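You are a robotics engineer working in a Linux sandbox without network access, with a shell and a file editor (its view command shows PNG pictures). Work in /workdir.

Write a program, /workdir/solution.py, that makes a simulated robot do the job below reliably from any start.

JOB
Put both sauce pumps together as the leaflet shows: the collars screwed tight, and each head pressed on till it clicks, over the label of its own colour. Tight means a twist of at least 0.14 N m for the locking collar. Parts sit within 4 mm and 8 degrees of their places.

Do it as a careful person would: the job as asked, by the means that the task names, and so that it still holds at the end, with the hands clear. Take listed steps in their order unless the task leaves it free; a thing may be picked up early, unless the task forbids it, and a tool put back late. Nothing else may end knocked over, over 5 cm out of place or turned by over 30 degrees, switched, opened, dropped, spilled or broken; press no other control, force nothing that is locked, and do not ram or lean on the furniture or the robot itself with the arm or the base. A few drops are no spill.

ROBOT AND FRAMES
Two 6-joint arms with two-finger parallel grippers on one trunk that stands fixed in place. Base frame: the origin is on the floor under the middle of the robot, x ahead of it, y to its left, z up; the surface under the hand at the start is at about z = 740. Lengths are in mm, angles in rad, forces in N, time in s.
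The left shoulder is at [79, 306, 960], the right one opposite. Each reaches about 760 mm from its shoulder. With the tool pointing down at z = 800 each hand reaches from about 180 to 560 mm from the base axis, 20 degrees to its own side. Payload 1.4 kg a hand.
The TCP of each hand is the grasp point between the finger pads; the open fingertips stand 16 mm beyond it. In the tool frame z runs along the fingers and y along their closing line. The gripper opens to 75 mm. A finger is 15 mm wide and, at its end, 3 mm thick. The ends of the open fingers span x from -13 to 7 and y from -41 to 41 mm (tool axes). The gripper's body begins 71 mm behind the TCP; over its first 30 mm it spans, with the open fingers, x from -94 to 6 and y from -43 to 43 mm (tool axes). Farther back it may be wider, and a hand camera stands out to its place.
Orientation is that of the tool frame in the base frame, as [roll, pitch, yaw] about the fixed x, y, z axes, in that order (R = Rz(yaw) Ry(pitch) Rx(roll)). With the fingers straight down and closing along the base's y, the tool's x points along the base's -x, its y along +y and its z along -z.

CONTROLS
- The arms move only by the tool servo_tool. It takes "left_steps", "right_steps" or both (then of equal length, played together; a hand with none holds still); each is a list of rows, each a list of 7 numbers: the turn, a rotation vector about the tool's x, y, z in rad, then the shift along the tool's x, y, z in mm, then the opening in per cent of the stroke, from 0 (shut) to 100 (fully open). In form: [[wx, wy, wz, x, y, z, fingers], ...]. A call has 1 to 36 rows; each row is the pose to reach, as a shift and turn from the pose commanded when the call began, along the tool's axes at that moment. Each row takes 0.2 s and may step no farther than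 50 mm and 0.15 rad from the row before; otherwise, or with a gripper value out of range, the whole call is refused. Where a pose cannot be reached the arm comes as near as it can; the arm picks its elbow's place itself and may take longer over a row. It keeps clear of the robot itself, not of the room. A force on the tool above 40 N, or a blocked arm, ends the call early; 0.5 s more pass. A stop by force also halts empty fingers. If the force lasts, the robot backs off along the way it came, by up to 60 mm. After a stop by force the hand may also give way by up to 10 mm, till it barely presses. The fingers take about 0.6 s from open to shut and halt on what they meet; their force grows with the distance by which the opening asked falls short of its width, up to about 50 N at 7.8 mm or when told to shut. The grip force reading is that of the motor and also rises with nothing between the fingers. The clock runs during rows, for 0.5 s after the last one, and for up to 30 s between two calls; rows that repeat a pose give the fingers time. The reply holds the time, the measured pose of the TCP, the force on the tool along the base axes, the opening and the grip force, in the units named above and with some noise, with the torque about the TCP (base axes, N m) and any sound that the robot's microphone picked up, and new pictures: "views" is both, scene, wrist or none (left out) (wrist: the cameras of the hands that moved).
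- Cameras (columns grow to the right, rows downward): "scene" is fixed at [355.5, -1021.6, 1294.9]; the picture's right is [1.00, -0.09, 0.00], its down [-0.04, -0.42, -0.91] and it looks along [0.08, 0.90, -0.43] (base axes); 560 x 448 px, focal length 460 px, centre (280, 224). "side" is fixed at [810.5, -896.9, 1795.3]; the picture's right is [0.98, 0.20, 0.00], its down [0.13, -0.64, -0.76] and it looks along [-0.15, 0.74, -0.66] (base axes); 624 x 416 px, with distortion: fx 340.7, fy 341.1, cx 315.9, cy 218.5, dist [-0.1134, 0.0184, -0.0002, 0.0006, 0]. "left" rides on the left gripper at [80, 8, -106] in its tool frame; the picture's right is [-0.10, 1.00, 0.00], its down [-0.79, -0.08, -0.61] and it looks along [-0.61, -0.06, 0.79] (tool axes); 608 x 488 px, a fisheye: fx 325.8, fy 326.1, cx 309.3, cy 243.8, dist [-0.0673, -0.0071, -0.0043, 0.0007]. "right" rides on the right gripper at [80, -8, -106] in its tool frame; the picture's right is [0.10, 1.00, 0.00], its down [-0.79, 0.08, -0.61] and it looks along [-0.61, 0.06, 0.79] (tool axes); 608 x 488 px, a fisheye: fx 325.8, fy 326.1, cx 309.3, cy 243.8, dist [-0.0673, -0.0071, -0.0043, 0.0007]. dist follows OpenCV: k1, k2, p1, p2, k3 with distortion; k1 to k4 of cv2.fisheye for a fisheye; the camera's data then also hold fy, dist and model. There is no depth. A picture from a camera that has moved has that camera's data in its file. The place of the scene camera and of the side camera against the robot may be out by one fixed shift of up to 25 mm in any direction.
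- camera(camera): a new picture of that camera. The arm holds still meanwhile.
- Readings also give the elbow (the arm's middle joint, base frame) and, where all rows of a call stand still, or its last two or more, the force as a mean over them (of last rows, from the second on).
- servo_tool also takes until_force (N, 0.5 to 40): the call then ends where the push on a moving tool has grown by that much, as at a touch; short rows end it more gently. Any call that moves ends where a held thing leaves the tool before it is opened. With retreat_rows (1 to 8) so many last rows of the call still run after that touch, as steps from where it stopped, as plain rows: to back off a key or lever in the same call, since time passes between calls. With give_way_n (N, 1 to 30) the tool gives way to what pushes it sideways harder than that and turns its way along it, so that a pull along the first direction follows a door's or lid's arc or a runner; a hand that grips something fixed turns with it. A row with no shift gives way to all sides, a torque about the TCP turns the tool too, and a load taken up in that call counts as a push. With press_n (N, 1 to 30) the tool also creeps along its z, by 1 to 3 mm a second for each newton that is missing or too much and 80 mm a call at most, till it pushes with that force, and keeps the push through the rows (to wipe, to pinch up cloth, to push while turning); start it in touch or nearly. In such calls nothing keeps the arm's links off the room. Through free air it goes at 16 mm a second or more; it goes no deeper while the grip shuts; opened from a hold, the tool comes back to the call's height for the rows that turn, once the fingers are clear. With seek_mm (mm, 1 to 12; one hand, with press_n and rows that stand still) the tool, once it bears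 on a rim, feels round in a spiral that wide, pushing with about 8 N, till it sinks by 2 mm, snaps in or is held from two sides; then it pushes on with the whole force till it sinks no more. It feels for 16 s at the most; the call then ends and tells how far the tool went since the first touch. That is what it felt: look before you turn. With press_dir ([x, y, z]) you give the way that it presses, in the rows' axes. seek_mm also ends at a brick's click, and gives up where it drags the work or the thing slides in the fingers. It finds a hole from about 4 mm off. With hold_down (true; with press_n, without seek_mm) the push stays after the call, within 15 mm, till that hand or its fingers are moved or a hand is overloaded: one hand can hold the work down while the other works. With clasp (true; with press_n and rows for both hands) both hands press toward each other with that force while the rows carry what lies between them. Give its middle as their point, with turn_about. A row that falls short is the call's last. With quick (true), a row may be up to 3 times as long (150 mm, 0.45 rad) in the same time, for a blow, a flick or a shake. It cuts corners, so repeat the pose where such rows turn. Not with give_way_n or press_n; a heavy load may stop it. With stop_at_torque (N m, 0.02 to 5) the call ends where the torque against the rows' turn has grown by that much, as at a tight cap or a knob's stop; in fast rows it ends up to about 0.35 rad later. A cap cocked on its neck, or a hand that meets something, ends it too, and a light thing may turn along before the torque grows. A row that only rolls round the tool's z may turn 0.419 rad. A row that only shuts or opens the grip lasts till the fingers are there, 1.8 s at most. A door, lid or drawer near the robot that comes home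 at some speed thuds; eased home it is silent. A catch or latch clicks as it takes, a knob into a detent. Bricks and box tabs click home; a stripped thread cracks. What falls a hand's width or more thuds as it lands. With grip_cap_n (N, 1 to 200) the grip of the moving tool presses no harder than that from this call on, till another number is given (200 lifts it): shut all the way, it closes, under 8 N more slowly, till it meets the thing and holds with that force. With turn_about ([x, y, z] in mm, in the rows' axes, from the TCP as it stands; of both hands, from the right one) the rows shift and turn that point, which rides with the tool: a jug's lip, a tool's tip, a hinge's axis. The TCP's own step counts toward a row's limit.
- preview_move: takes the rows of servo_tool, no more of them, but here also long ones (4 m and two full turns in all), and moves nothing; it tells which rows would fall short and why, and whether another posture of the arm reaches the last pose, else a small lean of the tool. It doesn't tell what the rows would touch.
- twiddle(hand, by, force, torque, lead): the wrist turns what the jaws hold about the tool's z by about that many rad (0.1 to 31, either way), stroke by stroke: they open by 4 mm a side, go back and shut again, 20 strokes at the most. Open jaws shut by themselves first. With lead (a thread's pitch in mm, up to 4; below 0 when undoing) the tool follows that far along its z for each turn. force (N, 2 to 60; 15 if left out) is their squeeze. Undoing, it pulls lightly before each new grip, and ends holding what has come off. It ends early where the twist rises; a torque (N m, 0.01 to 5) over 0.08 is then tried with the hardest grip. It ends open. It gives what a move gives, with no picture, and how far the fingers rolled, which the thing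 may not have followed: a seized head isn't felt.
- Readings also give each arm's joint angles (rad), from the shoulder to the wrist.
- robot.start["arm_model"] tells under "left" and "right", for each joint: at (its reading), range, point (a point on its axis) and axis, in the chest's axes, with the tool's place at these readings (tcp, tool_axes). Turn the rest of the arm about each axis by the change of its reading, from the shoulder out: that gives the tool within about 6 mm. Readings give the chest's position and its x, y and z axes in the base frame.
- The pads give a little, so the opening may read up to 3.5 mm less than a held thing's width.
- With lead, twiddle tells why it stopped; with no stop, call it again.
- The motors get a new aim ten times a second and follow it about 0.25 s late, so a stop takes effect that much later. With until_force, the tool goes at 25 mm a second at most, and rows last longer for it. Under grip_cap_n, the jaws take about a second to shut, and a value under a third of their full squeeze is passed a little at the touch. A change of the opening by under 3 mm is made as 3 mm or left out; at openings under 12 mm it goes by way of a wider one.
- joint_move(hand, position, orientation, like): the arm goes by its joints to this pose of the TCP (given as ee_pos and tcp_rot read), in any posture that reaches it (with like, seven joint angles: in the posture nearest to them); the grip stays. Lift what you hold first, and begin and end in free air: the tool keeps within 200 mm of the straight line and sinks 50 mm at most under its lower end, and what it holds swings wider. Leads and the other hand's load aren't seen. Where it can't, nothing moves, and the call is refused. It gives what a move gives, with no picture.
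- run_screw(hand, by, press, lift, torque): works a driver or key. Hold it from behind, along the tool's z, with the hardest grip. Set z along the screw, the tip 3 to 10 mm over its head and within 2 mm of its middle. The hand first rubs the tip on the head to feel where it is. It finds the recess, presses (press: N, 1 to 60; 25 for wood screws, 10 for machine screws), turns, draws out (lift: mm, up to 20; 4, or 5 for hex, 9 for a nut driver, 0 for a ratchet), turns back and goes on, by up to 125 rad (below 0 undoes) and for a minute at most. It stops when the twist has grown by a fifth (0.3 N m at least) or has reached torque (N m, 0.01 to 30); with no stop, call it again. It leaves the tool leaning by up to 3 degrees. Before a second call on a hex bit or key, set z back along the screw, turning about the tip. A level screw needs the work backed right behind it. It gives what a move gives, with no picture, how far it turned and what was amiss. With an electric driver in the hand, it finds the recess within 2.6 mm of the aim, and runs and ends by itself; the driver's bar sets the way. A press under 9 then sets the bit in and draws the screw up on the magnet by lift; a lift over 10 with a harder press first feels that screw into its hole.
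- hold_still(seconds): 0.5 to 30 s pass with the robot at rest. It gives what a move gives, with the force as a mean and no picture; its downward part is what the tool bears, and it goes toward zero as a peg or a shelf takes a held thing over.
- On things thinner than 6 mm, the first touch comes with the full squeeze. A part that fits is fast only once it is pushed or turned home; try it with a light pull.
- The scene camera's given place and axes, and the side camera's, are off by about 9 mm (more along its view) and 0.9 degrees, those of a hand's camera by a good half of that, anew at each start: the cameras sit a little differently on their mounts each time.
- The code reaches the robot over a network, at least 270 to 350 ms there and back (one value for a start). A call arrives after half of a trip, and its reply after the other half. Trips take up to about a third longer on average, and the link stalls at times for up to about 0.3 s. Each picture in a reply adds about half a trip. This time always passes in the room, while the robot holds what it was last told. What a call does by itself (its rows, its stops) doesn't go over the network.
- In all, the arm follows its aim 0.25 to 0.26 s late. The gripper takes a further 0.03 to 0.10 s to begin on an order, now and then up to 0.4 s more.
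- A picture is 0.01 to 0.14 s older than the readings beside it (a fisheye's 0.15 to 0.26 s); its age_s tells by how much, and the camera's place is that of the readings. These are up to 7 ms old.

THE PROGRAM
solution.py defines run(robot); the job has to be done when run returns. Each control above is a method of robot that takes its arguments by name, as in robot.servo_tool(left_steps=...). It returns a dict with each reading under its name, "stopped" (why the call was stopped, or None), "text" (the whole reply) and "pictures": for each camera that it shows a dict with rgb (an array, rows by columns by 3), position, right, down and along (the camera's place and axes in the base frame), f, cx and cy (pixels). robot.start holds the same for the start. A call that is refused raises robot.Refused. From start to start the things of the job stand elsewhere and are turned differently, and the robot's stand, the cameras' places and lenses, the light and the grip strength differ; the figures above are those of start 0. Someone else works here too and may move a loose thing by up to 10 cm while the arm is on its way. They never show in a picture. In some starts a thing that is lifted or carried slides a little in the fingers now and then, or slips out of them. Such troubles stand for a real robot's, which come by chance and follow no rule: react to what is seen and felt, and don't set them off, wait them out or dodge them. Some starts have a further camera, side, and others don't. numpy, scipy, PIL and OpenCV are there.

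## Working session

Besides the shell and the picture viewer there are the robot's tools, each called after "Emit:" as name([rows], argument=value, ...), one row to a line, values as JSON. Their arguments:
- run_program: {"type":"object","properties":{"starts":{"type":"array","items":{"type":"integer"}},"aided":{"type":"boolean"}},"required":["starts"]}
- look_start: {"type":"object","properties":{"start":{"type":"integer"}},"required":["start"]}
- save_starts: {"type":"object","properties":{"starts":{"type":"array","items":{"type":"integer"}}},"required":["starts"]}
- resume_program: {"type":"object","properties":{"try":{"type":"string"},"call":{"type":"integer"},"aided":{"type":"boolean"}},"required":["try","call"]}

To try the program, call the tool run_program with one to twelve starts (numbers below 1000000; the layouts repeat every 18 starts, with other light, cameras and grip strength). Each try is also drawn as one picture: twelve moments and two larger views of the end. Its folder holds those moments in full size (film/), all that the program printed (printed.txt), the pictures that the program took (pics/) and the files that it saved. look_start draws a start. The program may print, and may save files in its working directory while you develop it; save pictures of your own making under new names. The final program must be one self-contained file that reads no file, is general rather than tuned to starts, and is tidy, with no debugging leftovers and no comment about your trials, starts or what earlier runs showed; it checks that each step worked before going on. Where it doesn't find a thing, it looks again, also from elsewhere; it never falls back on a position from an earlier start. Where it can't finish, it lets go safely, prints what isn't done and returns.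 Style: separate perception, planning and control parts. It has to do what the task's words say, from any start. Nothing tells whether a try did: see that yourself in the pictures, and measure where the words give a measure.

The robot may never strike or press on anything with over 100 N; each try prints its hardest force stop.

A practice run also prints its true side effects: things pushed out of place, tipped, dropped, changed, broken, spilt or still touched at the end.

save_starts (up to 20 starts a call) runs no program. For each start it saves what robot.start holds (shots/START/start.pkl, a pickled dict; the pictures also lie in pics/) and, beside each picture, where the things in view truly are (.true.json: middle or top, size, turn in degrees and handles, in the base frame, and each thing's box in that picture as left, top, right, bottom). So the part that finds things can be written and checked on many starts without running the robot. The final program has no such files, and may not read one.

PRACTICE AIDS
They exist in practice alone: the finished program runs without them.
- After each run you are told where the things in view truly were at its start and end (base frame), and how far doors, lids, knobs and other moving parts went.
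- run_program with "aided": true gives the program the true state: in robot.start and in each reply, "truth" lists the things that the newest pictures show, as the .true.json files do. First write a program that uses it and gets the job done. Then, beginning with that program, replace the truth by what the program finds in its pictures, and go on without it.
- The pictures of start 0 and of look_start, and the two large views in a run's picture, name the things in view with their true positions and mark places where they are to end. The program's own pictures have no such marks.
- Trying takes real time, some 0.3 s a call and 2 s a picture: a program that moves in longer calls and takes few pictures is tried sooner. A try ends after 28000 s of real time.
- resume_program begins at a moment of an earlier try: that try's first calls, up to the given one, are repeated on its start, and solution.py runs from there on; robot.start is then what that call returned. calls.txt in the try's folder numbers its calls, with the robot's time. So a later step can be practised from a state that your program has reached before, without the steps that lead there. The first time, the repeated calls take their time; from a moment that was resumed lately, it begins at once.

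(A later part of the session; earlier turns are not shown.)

```bash
cd /workdir; cat src/c_shapes.py src/j_eyes.py
```

```text
# ======================================================================
# Perception: what the things look like
# ======================================================================

# The contrast to expect at an edge. Where both of its faces show, the cues before SEAM count as ANY;
# a RIM's top is lighter than its wall, and a LIP is lighter than all that shows beside it.
# Strong light bleaches what is CREAM, so GLARE counts for it too.
ANY, DARK, RED, YELLOW, CREAM, SEAM, WIRE, RIM, LIP, GLARE = range(10)


def rounded_rectangle(half_x, half_y, radius=0.0, middle=(0, 0)):
    """Corner points, anticlockwise."""
    corners = []
    for k, (sx, sy) in enumerate(((1, 1), (-1, 1), (-1, -1), (1, -1))):
        for a in (k + np.linspace(0, 1, 4 if radius > 6 else 2 if radius else 1)) * np.pi / 2:
            corners.append((sx * (half_x - radius) + radius * np.cos(a), sy * (half_y - radius) + radius * np.sin(a)))
    return np.array(corners) + middle


class Shape:
    """The edges that a thing shows and the solids with which it hides others; origin at its foot.

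    An edge point is a row of: place, tangent, the normals of the two faces that meet there,
    the way out of the thing, the contrast to expect (cue), and the length that it stands for.
    """

    def __init__(self, spacing=2.5):
        self.spacing = spacing
        self.rows = []
        self.cones = []
        self.solids = []

    def edge(self, start, end, face, other_face, cue, out=None):
        start, end = np.asarray(start, float), np.asarray(end, float)
        length = np.linalg.norm(end - start)
        count = max(1, round(length / self.spacing))
        out = unit(np.add(face, other_face)) if out is None else out
        for k in range(count):
            place = start + (end - start) * (k + 0.5) / count
            self.rows.append(np.r_[place, (end - start) / length, face, other_face, out, cue, length / count])

    def rim(self, outline, z, cue, face=EZ, hole=False, painted=False):
        """A level edge round an outline."""
        for a, b in zip(outline, np.roll(outline, -1, 0)):
            side = unit([b[1] - a[1], a[0] - b[0], 0]) * (-1 if hole else 1)
            self.edge((*a, z), (*b, z), face, 0 * side if painted else side, cue, side if painted else None)

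    def prism(self, outline, bottom, top, cue, foot=True, top_outline=None, top_cue=None):
        top_outline = outline if top_outline is None else top_outline
        self.rim(top_outline, top, cue if top_cue is None else top_cue)
        if foot:
            self.rim(outline, bottom, cue, -EZ)
        sides = [unit([b[1] - a[1], a[0] - b[0], 0]) for a, b in zip(outline, np.roll(outline, -1, 0))]
        for k, (low, high) in enumerate(zip(outline, top_outline)):
            self.edge((*low, bottom), (*high, top), sides[k - 1], sides[k], cue)
        self.solids.append(Solid([(*corner, bottom) for corner in outline] + [(*corner, top) for corner in top_outline]))

    def ring(self, radius, z, cue, face=(0, 1), other_face=(1, 0), frame=np.eye(4)):
        """A circular edge; the faces' normals are given as (outward, upward)."""
        count = max(16, round(2 * np.pi * radius / self.spacing * 1.3))
        for a in np.arange(count) * 2 * np.pi / count:
            radial = frame[:3, :3] @ (np.cos(a), np.sin(a), 0)
            first, second = (f[0] * radial + f[1] * frame[:3, 2] for f in (face, other_face))
            self.rows.append(np.r_[frame[:3, 3] + radius * radial + z * frame[:3, 2], np.cross(frame[:3, 2], radial),
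                                   first, second, unit(first + second), cue, 2 * np.pi * radius / count])

    def rounded_corners(self, half_x, half_y, radius, bottom, top, cue):
        for k, (sx, sy) in enumerate(((1, 1), (-1, 1), (-1, -1), (1, -1))):
            frame = upright(sx * (half_x - radius), sy * (half_y - radius), 0, (k + 0.5) * np.pi / 2)
            self.cones.append((frame, radius, radius, bottom, top, (1, 0), cue, np.pi / 4))

    def turned(self, radius, bottom, top, cue, top_radius=None, frame=np.eye(4), ends=(True, True)):
        """A cylinder or cone."""
        top_radius = top_radius or radius
        wall = unit([top - bottom, radius - top_radius])
        self.cones.append((frame, radius, top_radius, bottom, top, wall, cue, np.pi))
        self.solids.append(drum(radius, bottom, top, frame, top_radius))
        if ends[0]:
            self.ring(radius, bottom, cue, (0, -1), wall, frame)
        if ends[1]:
            self.ring(top_radius, top, cue, (0, 1), wall, frame)

    def seen_from(self, eye):
        """Place, tangent, way out, cue and length of the edge points that face the eye."""
        if isinstance(self.rows, list):
            self.rows = np.array(self.rows).reshape(-1, 17)
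        sight = unit(eye - self.rows[:, :3])
        first, second = (sight * self.rows[:, 6:9]).sum(1), (sight * self.rows[:, 9:12]).sum(1)
        rows = self.rows[:, [0, 1, 2, 3, 4, 5, 12, 13, 14, 15, 16]]
        crease = (first > 0) & (second > 0)
        rows[np.where(crease, rows[:, 9] < SEAM, rows[:, 9] == RIM), 9] = ANY
        rows[crease, 6:9] = unit(self.rows[crease, 9:12] - self.rows[crease, 6:9])
        rows[crease, 10] *= 0.5
        parts = [rows[(np.maximum(first, second) > 0.03) & ~(crease & (np.minimum(first, second) < 0.2))]]
        for frame, radius, top_radius, bottom, top, wall, cue, arc in self.cones:
            x, y, z = apply(inverse(frame), eye)
            cosine = (radius - wall[1] / wall[0] * (z - bottom)) / (np.hypot(x, y) + 1e-9)
            if abs(cosine) > 0.95:
                continue
            count = max(1, round((top - bottom) / self.spacing))
            sides = wrap(np.arctan2(y, x) + np.arccos(cosine) * np.array([1, -1]))
            for a in sides[np.abs(sides) <= arc]:
                radial = np.array([np.cos(a), np.sin(a), 0])
                start, end = apply(frame, [radius * radial + bottom * EZ, top_radius * radial + top * EZ])
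                places = start + np.outer((np.arange(count) + 0.5) / count, end - start)
                rest = np.r_[unit(end - start), frame[:3, :3] @ radial, cue, (top - bottom) / count]
                parts.append(np.c_[places, np.tile(rest, (count, 1))])
        return np.vstack(parts)

    def bulk(self, place):
        return Bulk((solid, place) for solid in self.solids)


class Group:
    """Shapes at their places, as one shape."""

    def __init__(self, members):
        self.members = members

    def seen_from(self, eye):
        parts = [shape.seen_from(apply(inverse(place), eye)) for shape, place in self.members]
        for rows, (_, place) in zip(parts, self.members):
            rows[:, :9] = rows[:, :9] @ block_diag(*[place[:3, :3].T] * 3) + np.r_[place[:3, 3], np.zeros(6)]
        return np.vstack(parts)

    def bulk(self, place):
        return Bulk((solid, place @ own) for shape, own in self.members for solid in shape.solids)


TABLE = 740.0
TRAY_FLOOR = 4.0
TRAY_HALF = np.array([130.5, 161.9])
CUPS = {"piston": (12, 5, 14.0), "spring": (85, 60, 14.0), "barrel": (12, 100, 17.7)}
BAY_X = {"yellow": -52.3, "red": 52.3}


def stand_shape():
    shape = Shape(5)
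    shape.prism(rounded_rectangle(105, 65), 0, 50, SEAM, foot=False)
    for x in BAY_X.values():
        shape.rim(rounded_rectangle(30.6, 44.6, 0, (x, 0)), 50, SEAM, hole=True)
    shape.spacing = 2.5
    for x, cue in ((BAY_X["yellow"], YELLOW), (BAY_X["red"], RED)):
        shape.rim(rounded_rectangle(42, 6.75, 0, (x, -55.4)), 50.2, cue, painted=True)
        label = rounded_rectangle(41.8, 15.8, 0, (x, 27.4))
        for a, b in zip(label, np.roll(label, -1, 0)):
            shape.edge((a[0], -65.2, a[1]), (b[0], -65.2, b[1]), -EY, 0 * EY, cue, unit([b[1] - a[1], 0, a[0] - b[0]]))
    return shape


def tray_shape(sign):
    """The left tray (sign 1) or its mirror image."""
    shape = Shape(6)
    outline = rounded_rectangle(*TRAY_HALF, 15.4)
    shape.rim(outline, 12.15, DARK)
    shape.rim(outline, 1, DARK, -EZ)
    for axis, end in itertools.product((0, 1), (1, -1)):
        low, high = np.r_[-TRAY_HALF, 0], np.r_[TRAY_HALF, 12]
        low[axis], high[axis] = sorted(end * (TRAY_HALF[axis] - np.array([0, 8])))
        shape.solids.append(block(low, high, 8.0))
    shape.spacing = 2.5
    for x, y, radius in CUPS.values():
        shape.turned(radius, TRAY_FLOOR, 15.7, ANY, frame=pose((sign * x, y, 0)))
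    return shape


def jar_shape():
    shape = Shape(3)
    outline = rounded_rectangle(29, 43, 2.7)
    shape.rim(outline, 0, ANY, -EZ)
    shape.rim(outline, 105, RIM)
    shape.rim(rounded_rectangle(26.4, 40.4, 1.5), 105, LIP, hole=True)
    shape.rounded_corners(29, 43, 2.7, 0, 105, ANY)
    shape.solids.append(Solid([(*corner, z) for corner in outline for z in (0, 105)]))
    return shape


def lid_shape():
    shape = Shape(3)
    shape.prism(rounded_rectangle(24.6, 38.7), 0, 6, DARK, top_outline=rounded_rectangle(25.8, 39.8))
    shape.prism(rounded_rectangle(29, 43), 6, 14, DARK, top_cue=ANY)
    shape.ring(13.4, 14, ANY, (0, 1), (-1, 0))
    for sign in (1, -1):
        shape.prism(rounded_rectangle(16, 3, 0, (0, sign * 22)), 14, 21, ANY,
                    top_outline=rounded_rectangle(16, 2, 0, (0, sign * 23)))
    return shape


def barrel_shape():
    shape = Shape(2.5)
    shape.turned(13, 0, 80, ANY, ends=(True, False))
    shape.prism(rounded_rectangle(18, 18), 80, 87.7, ANY)
    shape.turned(13.1, 87.7, 110, ANY, ends=(False, True))
    shape.ring(10.9, 110, ANY, (0, 1), (-1, 0))
    return shape


def spring_shape():
    shape = Shape(3)
    shape.turned(8.8, 0, 60, WIRE)
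    return shape


def piston_shape():
    shape = Shape(2)
    shape.turned(9.8, 0, 20, CREAM)
    shape.turned(6.05, 20, 76.7, CREAM, ends=(False, True))
    shape.turned(4.6, 76.7, 87.8, CREAM, ends=(False, True))
    return shape


def collar_shape():
    shape = Shape(2)
    shape.turned(18.9, 0, 16, DARK, ends=(True, False))
    shape.ring(18.9, 16, ANY)
    shape.ring(7, 16, ANY, (0, 1), (-1, 0))
    return shape


def head_shape(cue):
    """Its spout points along -y."""
    shape = Shape(2)
    shape.turned(14.8, 0, 23.6, cue, ends=(True, False))
    shape.ring(14.8, 23.6, cue, unit([1, 1]), (1, 0))
    shape.turned(14.8, 23.6, 28, cue, 10.9, ends=(False, True))
    root, bend, tip = np.array([(0, 0, 19.3), (0, -49.7, 19.3), (0, -55.5, 9.75)])
    shape.turned(3.85, 15, 49.7, cue, frame=pointing(root, bend - root), ends=(False, False))
    shape.turned(3.85, 2, np.linalg.norm(tip - bend), cue, frame=pointing(bend, tip - bend), ends=(False, True))
    return shape


def fingers_shape(opening):
    """The fingers' outline as their own camera sees it, in tool axes."""
    lines = [(EY, [(7, 2.7, 14.5), (7, 7.2, -9), (7, 13, -25), (7, 21.6, -45)]), (EZ, [(5.2, 0.3, 16.1), (5.2, 2, 16.1)])]
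    if opening > 20:
        lines.append((-EY, [(-7.6, 0, 14), (-23.5, 0.4, -3.8), (-45.3, 2, -28)]))
    shape = Shape(1.5)
    for (out, corners), mirror in itertools.product(lines, ((1, 1, 1), (1, -1, 1))):
        corners = (np.array(corners) + EY * opening / 2) * mirror
        for start, end in zip(corners, corners[1:]):
            shape.edge(start, end, EX, 0 * EX, ANY, out * mirror)
    return shape


# folds: how many turns about its axis leave it the same (0: it is round).
Kind = namedtuple("Kind", "name shape height folds")
STAND = Kind("stand", stand_shape(), 50, 1)
TRAYS = {"left": Kind("left tray", tray_shape(1), 12, 1), "right": Kind("right tray", tray_shape(-1), 12, 1)}
JAR = Kind("jar", jar_shape(), 105, 2)
LID = Kind("lid", lid_shape(), 21, 2)
BARREL = Kind("barrel", barrel_shape(), 110, 4)
SPRING = Kind("spring", spring_shape(), 60, 0)
PISTON = Kind("piston", piston_shape(), 88, 0)
COLLAR = Kind("collar", collar_shape(), 16, 0)
HEADS = {"red": Kind("red head", head_shape(RED), 28, 1), "yellow": Kind("yellow head", head_shape(YELLOW), 28, 1)}


# ======================================================================
# Control: looking
# ======================================================================

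PARTS = {HEADS["yellow"]: 1, HEADS["red"]: 1, JAR: 2, LID: 2, BARREL: 2, COLLAR: 2, PISTON: 2, SPRING: 2}
CLEAR_EXTENT = 20.0
FRESH, ASKEW = spread(2.0, 0.3, 0.004, 0.04), spread(2.5, 2.0, 0.03, 0.04)


def spots_round(place, across, along):
    """Nine points over the table, spread so far in the axes of a place."""
    spots = [(x * across, y * along, 60) for x in (-1, 0, 1) for y in (-1, 0, 1)]
    spots = apply(upright(*place[:2, 3], TABLE, yaw_of(place)), spots)
    return spots[spots[:, 0] > WORK_AREA[0, 0]]


class Eyes:
    """Takes the hand cameras to where they are needed and keeps the scene up to date."""

    def __init__(self, scene, hands):
        self.scene, self.hands = scene, hands
        self.stand, self.parts, self.first_views = None, [], []
        self.last_postures = {hand: hand.joints for hand in hands.values()}

    def look(self, hand, *focus):
        """Learns from a new picture, the things in focus last; gives the view and the fits."""
        view = hand.picture()
        near = [thing for thing in self.scene.things if not thing.holder and not thing.lost
                and np.linalg.norm(thing.middle - view.camera[:3, 3]) < (550 if thing is self.stand else 420)]
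        if near and np.abs(hand.joints - self.last_postures[hand]).max() > 0.1:
            self.scene.take_bearings(view, near)
        self.last_postures[hand] = hand.joints
        return view, self.scene.study(view, [thing for thing in near if thing not in focus] + list(focus), focus)

    def inspect(self, hand, thing):
        """Looks at a thing, and makes sure that it and the loose things round it are where they were."""
        gone = [other for other, fit in self.look(hand, thing)[1].items()
                if not (other.fitted or other in trays_of(self.scene))
                and fit.extent > CLEAR_EXTENT and fit.quality < (LIKELY_FIT if other is thing else NO_SIGN)]
        for other in gone:
            self.scene.lose(other)
        if gone:
            raise Snag(f"the {gone[0].kind.name} is not where it was")

    def sweep(self):
        """Looks over the table with both hands till the stand and the trays are found; notes the cloth and the parts."""
        for sweep in range(3):
            self.withdraw()
            for hand in self.hands.values():
                for joints in survey_postures(hand.arm, sweep):
                    if self.take_post(hand, [joints]):
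                        self.first_views.append(hand.picture())
                hand.withdraw()
            self.stand = learn_layout(self.scene, self.first_views)
            if self.stand and len(trays_of(self.scene)) == 2:
                self.scene.clutter = FloorPlan(self.first_views).cloth()
                self.parts = [self.scene.add(kind, STANDING, FRESH) for kind, count in PARTS.items() for _ in range(count)]
                for part in self.parts:
                    self.scene.lose(part)
                return
        self.first_views.clear()
        raise Snag("the stand and the two trays were not all found")

    def survey(self):
        """Finds all that is on the table."""
        if not self.parts:
            self.sweep()
        spots = np.vstack([spots_round(tray.pose, 110, 120) for tray in trays_of(self.scene)])
        self.search([part for part in self.parts if part.lost], self.first_views, spots)
        review(self.scene, self.first_views)
        self.first_views.clear()

    def withdraw(self):
        """Parks both hands, the higher one first unless the other is in its way."""
        higher, lower = sorted(self.hands.values(), key=lambda hand: -hand.arm.tool[2, 3])
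        with contextlib.suppress(OutOfReach):
            higher.withdraw()
        lower.withdraw()
        higher.withdraw()

    def find_again(self, thing, hunches=()):
        self.search([thing], [], spots_round(thing.pose, 90, 90), hunches)
        self.withdraw()

    def search(self, things, views, spots, hunches=()):
        """Looks for lost things with ever more views: at the likely spots first, then all over the table."""
        everywhere = np.vstack([spots_round(thing.pose, 170, 190) for thing in (*trays_of(self.scene), self.stand)])
        for points, enough, most, least in ((spots, 1.0, 5, LIKELY_FIT), (spots, 2.2, 5, LIKELY_FIT - 0.05),
                                            (everywhere, 1.0, 10, GOOD_FIT), (everywhere, 2.5, 10, GOOD_FIT)):
            self.fill_in(views, points, enough, most)
            area = np.clip([points[:, :2].min(0) - 200, points[:, :2].max(0) + 200], *WORK_AREA)
            for kind in dict.fromkeys(thing.kind for thing in things):
                alike = [thing for thing in things if thing.kind is kind]
                plan = FloorPlan(views[:], area, limit=far_edge(self.scene, 25))
                for place, quality in find_places(self.scene, plan, kind, len(alike), hunches):
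                    if alike and quality > least and self.confirm(alike[0], views, place, quality):
                        alike.pop(0)
            things = [thing for thing in things if thing.lost]
            if not things:
                return
        raise Snag(f"the {things[0].kind.name} was not found")

    def confirm(self, thing, views, place, quality):
        """Gives a lost thing a place, if it is sure or a near look bears it out."""
        doubtful = quality < SURE_FIT or has_toppled(place)
        looked = doubtful and self.add_view(views, apply(place, EZ * thing.kind.height / 2))
        self.scene.put(thing, place, ASKEW if tilt_of(place) > 0.04 else FRESH)
        if (self.scene.fit(views[-1], thing).quality if looked else quality) < LIKELY_FIT + 0.04:
            self.scene.lose(thing)
        return not thing.lost

    def fill_in(self, views, points, enough, most):
        """Adds views of the points that the views so far show worst, till all are shown well enough."""
        for _ in range(most):
            shown = sight_of(views, points)
            if not len(points) or shown.min() >= enough:
                break
            self.add_view(views, points[shown.argmin()])
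            points = np.delete(points, shown.argmin(), 0)

    def add_view(self, views, point):
        """Looks at a point from a new side; tells whether a hand could."""
        earlier = unit(np.array([view.camera[:3, 3] - point for view in views] + [-EZ]))
        hand = min((hand for hand in self.hands.values() if not hand.load),
                   key=lambda hand: np.linalg.norm(hand.kinematics.base - point))
        hand.partner.withdraw()

        def worth(offsets):
            return worth_of_sight(1.3 * offsets) * (1.3 - (unit(offsets) @ earlier.T).max(1))

        cover = self.scene.bulk().apart_from(point, 15)
        if not self.take_post(hand, Space(self.scene, hand.arm).lookouts(point, hand.opening, worth, 3, cover, 200)):
            return False
        views.append(self.look(hand)[0])
        return True

    @staticmethod
    def take_post(hand, lookouts):
        """Goes to the first of some postures to which there is a route; tells whether there was one."""
        for joints in lookouts:
            try:
                hand.travel(joints)
                return True
            except OutOfReach:
                continue
        return False

    def watch(self, worker, point, subjects, reserved):
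        """Brings the other hand's camera to where it sees a point from the side of the working hand's."""
        hand = worker.partner
        own = unit(((worker.arm.tool @ worker.arm.eye)[:3, 3] - point) * (1, 1, 0))

        def worth(offsets):
            level, distance = unit(offsets * (1, 1, 0)), np.linalg.norm(offsets, axis=1)
            return (1.3 - (level @ own) ** 2) / distance * np.exp(-((offsets[:, 2] / distance - 0.4) / 0.55) ** 2)

        cover = worker.arm.bulk() + self.scene.bulk(subjects)
        lookouts = Space(self.scene, hand.arm, reserved=reserved).lookouts(point, hand.opening, worth, 4, cover)
        return hand if self.take_post(hand, lookouts) else None
```

```bash
cd /workdir; grep -E "TAKE|gripped|Snag|SET DOWN|slip|!" runs/045_start32/log.txt | cut -c1-200; cat runs/045_start32/printed.txt | tail -30; for d in runs/04[0-5]_* runs/03[0-9]_*; do f=$d/log.txt; [ -f $f ] && awk -v D=$(basename $d) '/TAKE lid/{l=$0;t=1;next} /TAKE/{if(t&&l~/h 16/)print D, l, "ok";t=0} /slipped/{if(t){print D,l,"SLIP";t=0}}' $f; done | cut -c1-150
```

```text
  51 TAKE jar right at [ 506. -354.  745.] tilt 0 pitch 10 cost 0.7 h 80
  61  gripped 57.7 15.5 place [14.7  0.  97.1] F [-0.8  0.4  1.2] M [-0.02 -0.02  0.01]
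  88 TAKE jar left at [506. 430. 745.] tilt 0 pitch 10 cost 0.8 h 80
  98  gripped 57.7 16.0 place [14.7 -0.  96.9] F [-1.4 -0.3  0.4] M [ 0.04 -0.01  0.  ]
 125 TAKE lid right at [ 366. -382.  743.] tilt 0 pitch 10 cost 2.6 h 16
 139  gripped 49.1 26.6 place [ 4.7 -0.  34. ] F [-0.3 -0.4  0.8] M [0.01 0.02 0.  ]
 140    ! servo_tool stopped in row 7 (right hand): the held thing left the tool; the commanded pose is now the measured one ['stopped in row 7 (right hand): the held thing left the tool; the commande
 140 >>> Snag: a part slipped out of the right hand
 158 TAKE lid right at [ 369. -383.  744.] tilt 0 pitch 10 cost 2.6 h 16
 162 >>> Snag: the lid is not where it was
 176 TAKE lid right at [ 440. -346.  744.] tilt 0 pitch -0 cost 2.6 h 16
 185  gripped 49.1 26.7 place [-1.8 -0.  32. ] F [-0.6 -0.1  0.5] M [ 0.04 -0.03 -0.01]
 186    ! servo_tool stopped in row 6 (right hand): the held thing left the tool; the commanded pose is now the measured one ['stopped in row 6 (right hand): the held thing left the tool; the commande
 186 >>> Snag: a part slipped out of the right hand
 202 TAKE lid right at [ 445. -347.  744.] tilt 0 pitch -0 cost 2.6 h 16
 210  gripped 49.5 20.5 place [-2.1  0.  31.4] F [-1.1  0.1  2.9] M [-0.01  0.12 -0.01]
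 213    ! servo_tool stopped in row 15 (right hand): the held thing left the tool; the commanded pose is now the measured one ['heard: thud', 'stopped in row 15 (right hand): the held thing left the t
 213 >>> Snag: a part slipped out of the right hand
 231 >>> Snag: no grip stands the lid up
 231 >>> Snag: no grip stands the lid up
 231 >>> Snag: no grip stands the lid up
 231 >>> Snag: no grip stands the lid up
140 Snag: a part slipped out of the right hand
162 Snag: the lid is not where it was
186 Snag: a part slipped out of the right hand
213 Snag: a part slipped out of the right hand
231 Snag: no grip stands the lid up
231 Snag: no grip stands the lid up
231 Snag: no grip stands the lid up
231 Snag: no grip stands the lid up
231 Giving up: 8 attempts were in vain
231 Not done: fitting the yellow pump's lid; fitting the red pump's lid; fitting the yellow pump's barrel; fitting the red pump's barrel; fitting the yellow pump's spring; fitting the red pump's spring; fitting the yellow pump's piston; fitting the red pump's piston; fitting the yellow pump's collar; screwing the yellow pump's collar tight; fitting the red pump's collar; screwing the red pump's collar tight; fitting the yellow pump's head; fitting the red pump's head
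044_start207  137 TAKE lid right at [ 430. -250.  743.] tilt 0 pitch 30 cost 3.9 h 8 SLIP
044_start25  154 TAKE lid left at [ 320. -212.  744.] tilt 0 pitch 30 cost 5.0 h 16 SLIP
045_start32  125 TAKE lid right at [ 366. -382.  743.] tilt 0 pitch 10 cost 2.6 h 16 SLIP
045_start32  176 TAKE lid right at [ 440. -346.  744.] tilt 0 pitch -0 cost 2.6 h 16 SLIP
045_start32  202 TAKE lid right at [ 445. -347.  744.] tilt 0 pitch -0 cost 2.6 h 16 SLIP
045_start34  162 TAKE lid right at [ 412. -323.  743.] tilt 0 pitch 10 cost 2.8 h 16 ok
036_start2  216 TAKE lid left at [443. 477. 744.] tilt 0 pitch 10 cost 3.0 h 16 ok
037_start15  202 TAKE lid right at [ 423. -315.  744.] tilt 0 pitch -0 cost 2.6 h 16 ok
038_start16  177 TAKE lid right at [ 411. -323.  743.] tilt 0 pitch 10 cost 2.8 h 16 ok
038_start8  156 TAKE lid right at [ 287. -350.  743.] tilt 0 pitch 10 cost 2.9 h 16 ok
038_start9  142 TAKE lid right at [ 429. -252.  743.] tilt 0 pitch 20 cost 3.9 h 16 SLIP
```

```bash
cd /workdir; cat src/f_finder.py
```

```text
# ======================================================================
# Perception: finding things whose place is not known
# ======================================================================

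WORK_AREA = np.array([(150.0, -720.0), (760.0, 800.0)])
FAR_AWAY = np.array([1.0, 0, 0, -2000])
STANDING = np.eye(4)


def lying(kind, height, slope=0.0, roll=0.0):
    """How a part rests on its side, with the middle of its foot so high and its axis rising by a slope."""
    return pose((-kind.height / 2, 0, height), rotation(EY * (np.pi / 2 - slope)) @ rotation(EZ * roll))


def upside_down(kind):
    return pose(EZ * kind.height, rotation(EY * np.pi))


TOPPLED = {JAR: [lying(JAR, 43, 0, np.pi / 2), lying(JAR, 29)], LID: [upside_down(LID)], BARREL: [lying(BARREL, 13, 0.062)],
           SPRING: [lying(SPRING, 8.8)], PISTON: [lying(PISTON, 11.1, -0.066)], COLLAR: [lying(COLLAR, 18.9)]}


def propped(kind, place, slope):
    """The pose of a lying part with one end raised to such a slope."""
    tipped = swing(np.cross(place[:3, 2], EZ), apply(place, EZ * kind.height / 2), slope) @ place
    return shifted(tipped, EZ * 0.4 * kind.height * abs(slope))


def turned_round(places, count=24):
    """Each of some places, turned about its own axis in so many even steps."""
    return np.array([place @ upright(0, 0, 0, 2 * np.pi * k / count) for place in places for k in range(count)]).reshape(-1, 4, 4)


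def has_toppled(place):
    return tilt_of(place) > 0.2


def worth_of_sight(sight):
    """How much a camera tells of a point, from the vector to it: more from near and from above."""
    distance = np.linalg.norm(sight, axis=-1)
    return np.clip(sight[..., 2] / distance * 5 - 2.3, 0, 1) * np.minimum(1, 300 / distance) ** 2


def sight_of(views, points):
    """How well some views together show each point."""
    return sum((view.in_frame(view.project(points), 40) * ~view.cover.hides(view.camera[:3, 3], points, 10)
                * worth_of_sight(view.camera[:3, 3] - points) for view in views), np.zeros(len(points)))


class FloorPlan:
    """Views laid onto level planes, where a thing's level edges show in their true size and place."""

    def __init__(self, views, area=WORK_AREA, cell=1.5, limit=FAR_AWAY):
        self.views, self.cell, self.low, self.limit = views, cell, area[0], limit
        self.size = np.ceil((area[1] - area[0]) / cell / 8).astype(int) * 8
        self.clear = [self._clear_pixels(view) for view in views]

    @staticmethod
    def _clear_pixels(view):
        """Where the picture shows more than the robot's own gripper, at every fourth pixel."""
        pixels = np.dstack(np.meshgrid(*(np.arange(0.0, size, 4) for size in view.size)))
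        eye = view.camera[:3, 3]
        hidden = view.cover.hides(eye, eye + 260 * view.rays(pixels.reshape(-1, 2)), 4).reshape(pixels.shape[:2])
        return (view.in_frame(pixels) & ~hidden).astype(np.float32)

    def place_of(self, rows, columns):
        return self.low + self.cell * np.stack([columns, rows], -1)

    def layers(self, z):
        """For each view: the window of the plan that it shows at that height, its pixels there, and their weight."""
        columns, rows = np.meshgrid(*(np.arange(3.5, size, 8) for size in self.size))
        points = np.dstack([self.place_of(rows, columns), np.full(rows.shape, z)])
        within = points @ self.limit[:3] + self.limit[3] < 0
        for view, clear in zip(self.views, self.clear):
            pixels = view.project(points)
            weight = within * view.in_frame(pixels) * worth_of_sight(view.camera[:3, 3] - points)
            if weight.any():
                coarse = ndimage.find_objects((weight > 0).astype(int))[0]
                pixels, weight = (cv2.resize(a[coarse].astype(np.float32), None, fx=8, fy=8) for a in (pixels, weight))
                window = tuple(slice(8 * part.start, 8 * part.stop) for part in coarse)
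                yield view, window, pixels, cv2.erode(weight * interpolate(clear, pixels / 4), np.ones((7, 7)))

    def edges(self, z, cue, border):
        """For each way of the normal, a map of the edges on which the views agree, with a blank border."""
        total = np.zeros((*self.size[::-1], 16), np.float32)
        weights = np.full(self.size[::-1], 0.25, np.float32)
        for view, window, pixels, weight in self.layers(z):
            total[window] += spread_out(oriented_edges(view.sample(pixels), cue)) * weight[..., None]
            weights[window] += weight
        total /= weights[..., None]
        return np.pad(total.astype(np.uint8).transpose(2, 0, 1), ((0, 0), (border, border), (border, border)))

    def likely_places(self, kind, rest, count):
        """The poses at which a thing that rests in this way matches the plan best."""
        points, outs, cues = level_edges(kind.shape, rest)
        sorts = list(zip(np.round(points[:, 2] / 4) * 4 + TABLE + TRAY_FLOOR / 2, cues))
        folds = kind.folds if rest[2, 2] ** 2 > 0.99 else 1
        radius = np.linalg.norm(points[:, :2], axis=1).max() / self.cell
        maps = {sort: self.edges(*sort, int(radius) + 2) for sort in set(sorts) if sorts.count(sort) > 2}
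        best, best_yaws = np.zeros(self.size[::-1], np.uint16), np.zeros(self.size[::-1])
        for yaw in np.arange(0, 2 * np.pi / folds, max(2.5 / radius, 0.05)) if folds else [0]:
            turn, score = rotation(EZ * yaw).T, np.zeros_like(best)
            cells = np.rint((points @ turn)[:, :2] / self.cell).astype(int) + int(radius) + 2
            for sort, (column, row), way in zip(sorts, cells, way_of(outs @ turn)):
                if sort in maps:
                    score += maps[sort][way, row:row + self.size[1], column:column + self.size[0]]
            best_yaws[score > best] = yaw
            best = np.maximum(best, score)
        rows, columns = np.nonzero((best == ndimage.maximum_filter(best, int(16 / self.cell))) & (best > 0))
        order = np.argsort(best[rows, columns])[::-1][:count]
        return [upright(*self.place_of(row, column), TABLE + TRAY_FLOOR / 2, best_yaws[row, column]) @ rest
                for row, column in zip(rows[order], columns[order])]

    def cloth(self):
        """The heap of dull red cloth on the table, as slabs where all views show its colour."""
        pieces = []
        for z in TABLE + np.arange(12.5, 165, 25):
            votes, weights = (np.zeros(self.size[::-1], np.float32) for _ in range(2))
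            for view, window, pixels, weight in self.layers(z):
                red, green, blue, _ = np.moveaxis(view.sample(pixels), -1, 0)
                votes[window] += weight * ((red - green > 0.2) & (green - blue < 0.2))
                weights[window] += weight
            filled = cv2.morphologyEx((votes > 0.8 * weights + 0.05).astype(np.uint8), cv2.MORPH_CLOSE, np.ones((3, 3)))
            filled = cv2.morphologyEx(filled, cv2.MORPH_OPEN, np.ones((int(42 / self.cell) | 1,) * 2))
            filled = cv2.erode(filled, np.ones((int(10 / self.cell) | 1,) * 2))
            tile = int(70 / self.cell)
            for row, column in itertools.product(*(range(0, size, tile) for size in filled.shape)):
                cells = np.argwhere(filled[row:row + tile, column:column + tile])
                if len(cells) > 4 * tile:
                    corners = self.place_of(*(cv2.convexHull(cells.astype(np.int32))[:, 0] + (row, column)).T)
                    pieces.append((Solid([(*c, z + dz) for c in corners for dz in (-12.5, 12.5)], 12.0), np.eye(4)))
        return Bulk(pieces)


def level_edges(shape, rest, count=90):
    """Points, ways out and cues of the level edges that a resting thing shows from above."""
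    found = []
    for k in range(8):
        eye = apply(inverse(rest), 400 * EZ + 200 * rotation(EZ * (k + 0.5) * np.pi / 4)[0])
        rows = shape.seen_from(eye)
        rows = rows[~shape.bulk(np.eye(4)).hides(eye, rows[:, :3], -0.4)]
        points, tangents, outs = apply(rest, rows[:, :3]), rows[:, 3:6] @ rest[:3, :3].T, rows[:, 6:9] @ rest[:3, :3].T
        across = np.cross(tangents, EZ)
        across *= np.where((across * outs).sum(1) < 0, -1, 1)[:, None]
        found.append(np.c_[points, across, rows[:, 9]][np.abs(tangents[:, 2]) < 0.25])
    found = np.vstack(found)
    found = found[np.random.default_rng(0).permutation(len(found))[:count]]
    return found[:, :3], found[:, 3:6], found[:, 6].astype(int)


def nearest_views(views, kind, place, cover):
    """The views nearest to a place that would show a thing's middle there, or its top."""
    middle, top = points = apply(place, np.outer((0.5, 1), EZ * kind.height))
    cover = cover.apart_from(top, 0)
    views = [view for view in views if view.in_frame(view.project(middle), 25)
             and not (view.cover + cover).hides(view.camera[:3, 3], points, 0).all()]
    return sorted(views, key=lambda view: np.linalg.norm(view.camera[:3, 3] - middle))[:4]


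def weigh(views, kind, place, cover, doubt=8.0):
    """Fits a likely place in the nearest views together; gives the pose and how well it fits."""
    views = nearest_views(views, kind, place, cover)
    for covariance in (spread(2.5, 2.5, 0.01, 0.06), spread(0.6, 0.6, 0.003, 0.01), spread(0.3, 0.3, 0.002, 0.005)):
        fits = [fit_shape(view, kind.shape, place, covariance, view.cover + cover) for view in views] + [NO_FIT]
        information = sum(fit.information for fit in fits) + np.linalg.inv(covariance)
        place = nudged(place, np.linalg.solve(information, sum(fit.evidence for fit in fits)))
    return place, joint_quality(fits, doubt)


def home_in(views, kind, place, pivot, cover):
    """Like weigh, for a part that may be tipped and rolled any way about a point so far along its axis."""
    lever, roll = about(-pivot * place[:3, 2]), np.r_[0, 0, 0, 0.3 * place[:3, 2]]
    covariance = lever @ spread(3, 6, 0.13, 0.1) @ lever.T + np.outer(roll, roll)
    for view in nearest_views(views, kind, place, cover) * 2:
        fit = fit_shape(view, kind.shape, place, covariance, view.cover + cover)
        if fit.quality > GOOD_FIT:
            damping = np.linalg.inv(np.eye(6) + fit.information @ spread(1.5, 1.5, 0.02, 0.02))
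            covariance = np.linalg.inv(np.linalg.inv(covariance) + damping @ fit.information)
            place = nudged(place, covariance @ damping @ fit.evidence)
    return weigh(views, kind, place, cover, 20.0)


def sight_stand(scene, views):
    """Finds the stand in one of these views of one arm whose errors are not yet known, and learns from it."""
    best, best_merit = None, 0
    for view in views:
        scene.aim(view)
        for place in FloorPlan([view], cell=4.0).likely_places(STAND, STANDING, 2):
            sight = unit(place[:3, 3] - view.camera[:3, 3])
            covariance = spread(5, 5, 0.05, 0.05) + block_diag(18 ** 2 * np.outer(sight, sight), np.zeros((3, 3)))
            fit = fit_shape(view, STAND.shape, place, covariance, view.cover)
            merit = (fit.quality - 0.45) * fit.extent
            if merit > best_merit:
                best, best_merit = (view, nudged(place, fit.twist)), merit
    if best is None:
        return None
    view, place = best
    stand = next((thing for thing in scene.things if thing.kind is STAND), None)
    stand = stand or scene.add(STAND, upright(*place[:2, 3], TABLE, yaw_of(place)), spread(50, 0.05, 0.0003, 0.3))
    scene.seen_at(view, stand, place)
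    return stand


def trays_of(scene):
    return [thing for thing in scene.things if thing.kind in TRAYS.values()]


def far_edge(scene, beyond=0.0):
    """The plane behind the trays and all parts, leaning back like the leaflet that stands there."""
    trays = trays_of(scene)
    if len(trays) < 2:
        return FAR_AWAY
    away = unit(np.cross(trays[0].pose[:3, 3] - trays[1].pose[:3, 3], EZ))
    away *= np.sign(away[0])
    reach = max(thing.middle @ away + (TRAY_HALF[1] + 35 + beyond if thing in trays else 70)
                for thing in scene.things if not (thing.lost or thing.holder))
    normal = unit(away - 0.45 * EZ)
    return np.r_[normal, -normal @ (away * reach + EZ * TABLE)]


def floor_at(scene, point):
    """The height of the tray's floor or the table there."""
    in_tray = any((np.abs(apply(inverse(tray.pose), point)[:2]) < TRAY_HALF).all() for tray in trays_of(scene))
    return TABLE + TRAY_FLOOR * in_tray


def cup_places(scene, kind):
    if kind.name not in CUPS:
        return []
    x, y, _ = CUPS[kind.name]
    return [tray.pose @ pose((x if tray.kind is TRAYS["left"] else -x, y, TRAY_FLOOR)) for tray in trays_of(scene)]


def resting(scene, place, rest=STANDING):
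    """The pose nearest to a place in which a thing rests on the floor in that way."""
    foot = place @ inverse(rest)
    return upright(*foot[:2, 3], floor_at(scene, foot[:3, 3]), yaw_of(foot)) @ rest


def find_trays(scene, views, stand):
    for side, kind in TRAYS.items():
        if any(tray.kind is kind for tray in trays_of(scene)):
            continue
        own = [view for view in views if view.side == side]
        area = WORK_AREA.copy()
        area[SIDES.index(side), 1] = stand.pose[1, 3]
        places = [upright(*place[:2, 3], TABLE, yaw_of(place) + flip) for flip in (0, np.pi)
                  for place in FloorPlan(own, area, 4.0).likely_places(kind, STANDING, 2)]
        place, quality = max((weigh(own, kind, place, stand.bulk()) for place in places), key=lambda found: found[1])
        if quality > GOOD_FIT:
            scene.add(kind, upright(*place[:2, 3], TABLE, yaw_of(place)), spread(4, 0.05, 0.0003, 0.02))


def standing_places(scene, plan, kind, count):
    """Places for upright things of a kind, with how well they fit."""
    cover, known = scene.bulk(), known_places(scene)
    guesses = [resting(scene, place) for place in plan.likely_places(kind, STANDING, 3 * count + 3)] + cup_places(scene, kind)
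    weighed = [weigh(plan.views, kind, place, cover) for place in guesses if is_vacant(kind, place, known)]
    return [(resting(scene, place), quality) for place, quality in best_apart(kind, weighed, known)]


def toppled_places(scene, plan, kind):
    """Places for things of a kind that lie, maybe with one end on something, or lean in or on a cup."""
    cover, known = scene.bulk(), known_places(scene)
    guesses = [(propped(kind, resting(scene, place, rest), slope), kind.height / 2) for rest in TOPPLED.get(kind, [])
               for place in plan.likely_places(kind, rest, 5) for slope in (0, -0.28, 0.28)]
    for place in turned_round(cup_places(scene, kind), 12):
        guesses.append((place @ pose(EZ * 5, rotation(EX * 0.4)), 0))
        guesses.append((propped(kind, place @ pose(EX * kind.height / 2) @ TOPPLED[kind][0], -0.28), kind.height / 2))
    weighed = [home_in(plan.views, kind, place, pivot, cover) for place, pivot in guesses if is_vacant(kind, place, known)]
    return best_apart(kind, [(place, quality) for place, quality in weighed
                             if -5 < kind.shape.bulk(place).lowest() - TABLE < 14], known)


def find_places(scene, plan, kind, count, hunches):
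    """Places for so many things of a kind, the best first. Toppled ones fit more freely, so they count a little less."""
    found = standing_places(scene, plan, kind, count)
    hunches = [weigh(plan.views, kind, place, scene.bulk()) for place in hunches]
    if sum(quality > SURE_FIT for _, quality in found + hunches) < count:
        found = best_apart(kind, found + [(place, quality - 0.05) for place, quality in toppled_places(scene, plan, kind)], [])
    return sorted(found + hunches, key=lambda entry: -entry[1])


def known_places(scene):
    return [(thing.kind, thing.pose) for thing in scene.things if not (thing.lost or thing in trays_of(scene))]


def is_vacant(kind, place, taken):
    return all(np.linalg.norm((place - other)[:2, 3]) > 15 and kind.shape.bulk(place).gap(sort.shape.bulk(other), 0) > -3
               for sort, other in taken)


def best_apart(kind, weighed, taken):
    """Of weighed places, those that overlap no better one and nothing that is taken."""
    found = []
    for place, quality in sorted(weighed, key=lambda entry: -entry[1]):
        if is_vacant(kind, place, taken + [(kind, other) for other, _ in found]):
            found.append((place, quality))
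    return found


def learn_layout(scene, views):
    """Finds the stand and the trays in the first views of both arms, and with them the arms' errors."""
    stand = None
    for side in SIDES:
        own = [view for view in views if view.side == side]
        for view in own[:2]:
            scene.study_fingers(view)
        stand = sight_stand(scene, own) or stand
        for view in own:
            scene.study(view, scene.things)
    if stand:
        find_trays(scene, views, stand)
        review(scene, views)
    return stand


def review(scene, views):
    """Goes over all views once more, so that each one's camera is placed by all that is known by now."""
    present = scene.stances()
    for view in views:
        scene.study(view, scene.things)
    scene.doubt_again()
    for side in SIDES:
        for view in [view for view in views if view.side == side][:2]:
            scene.study_fingers(view)
    for view in views:
        scene.study(view, scene.things)
    scene.take_stances(present)
```

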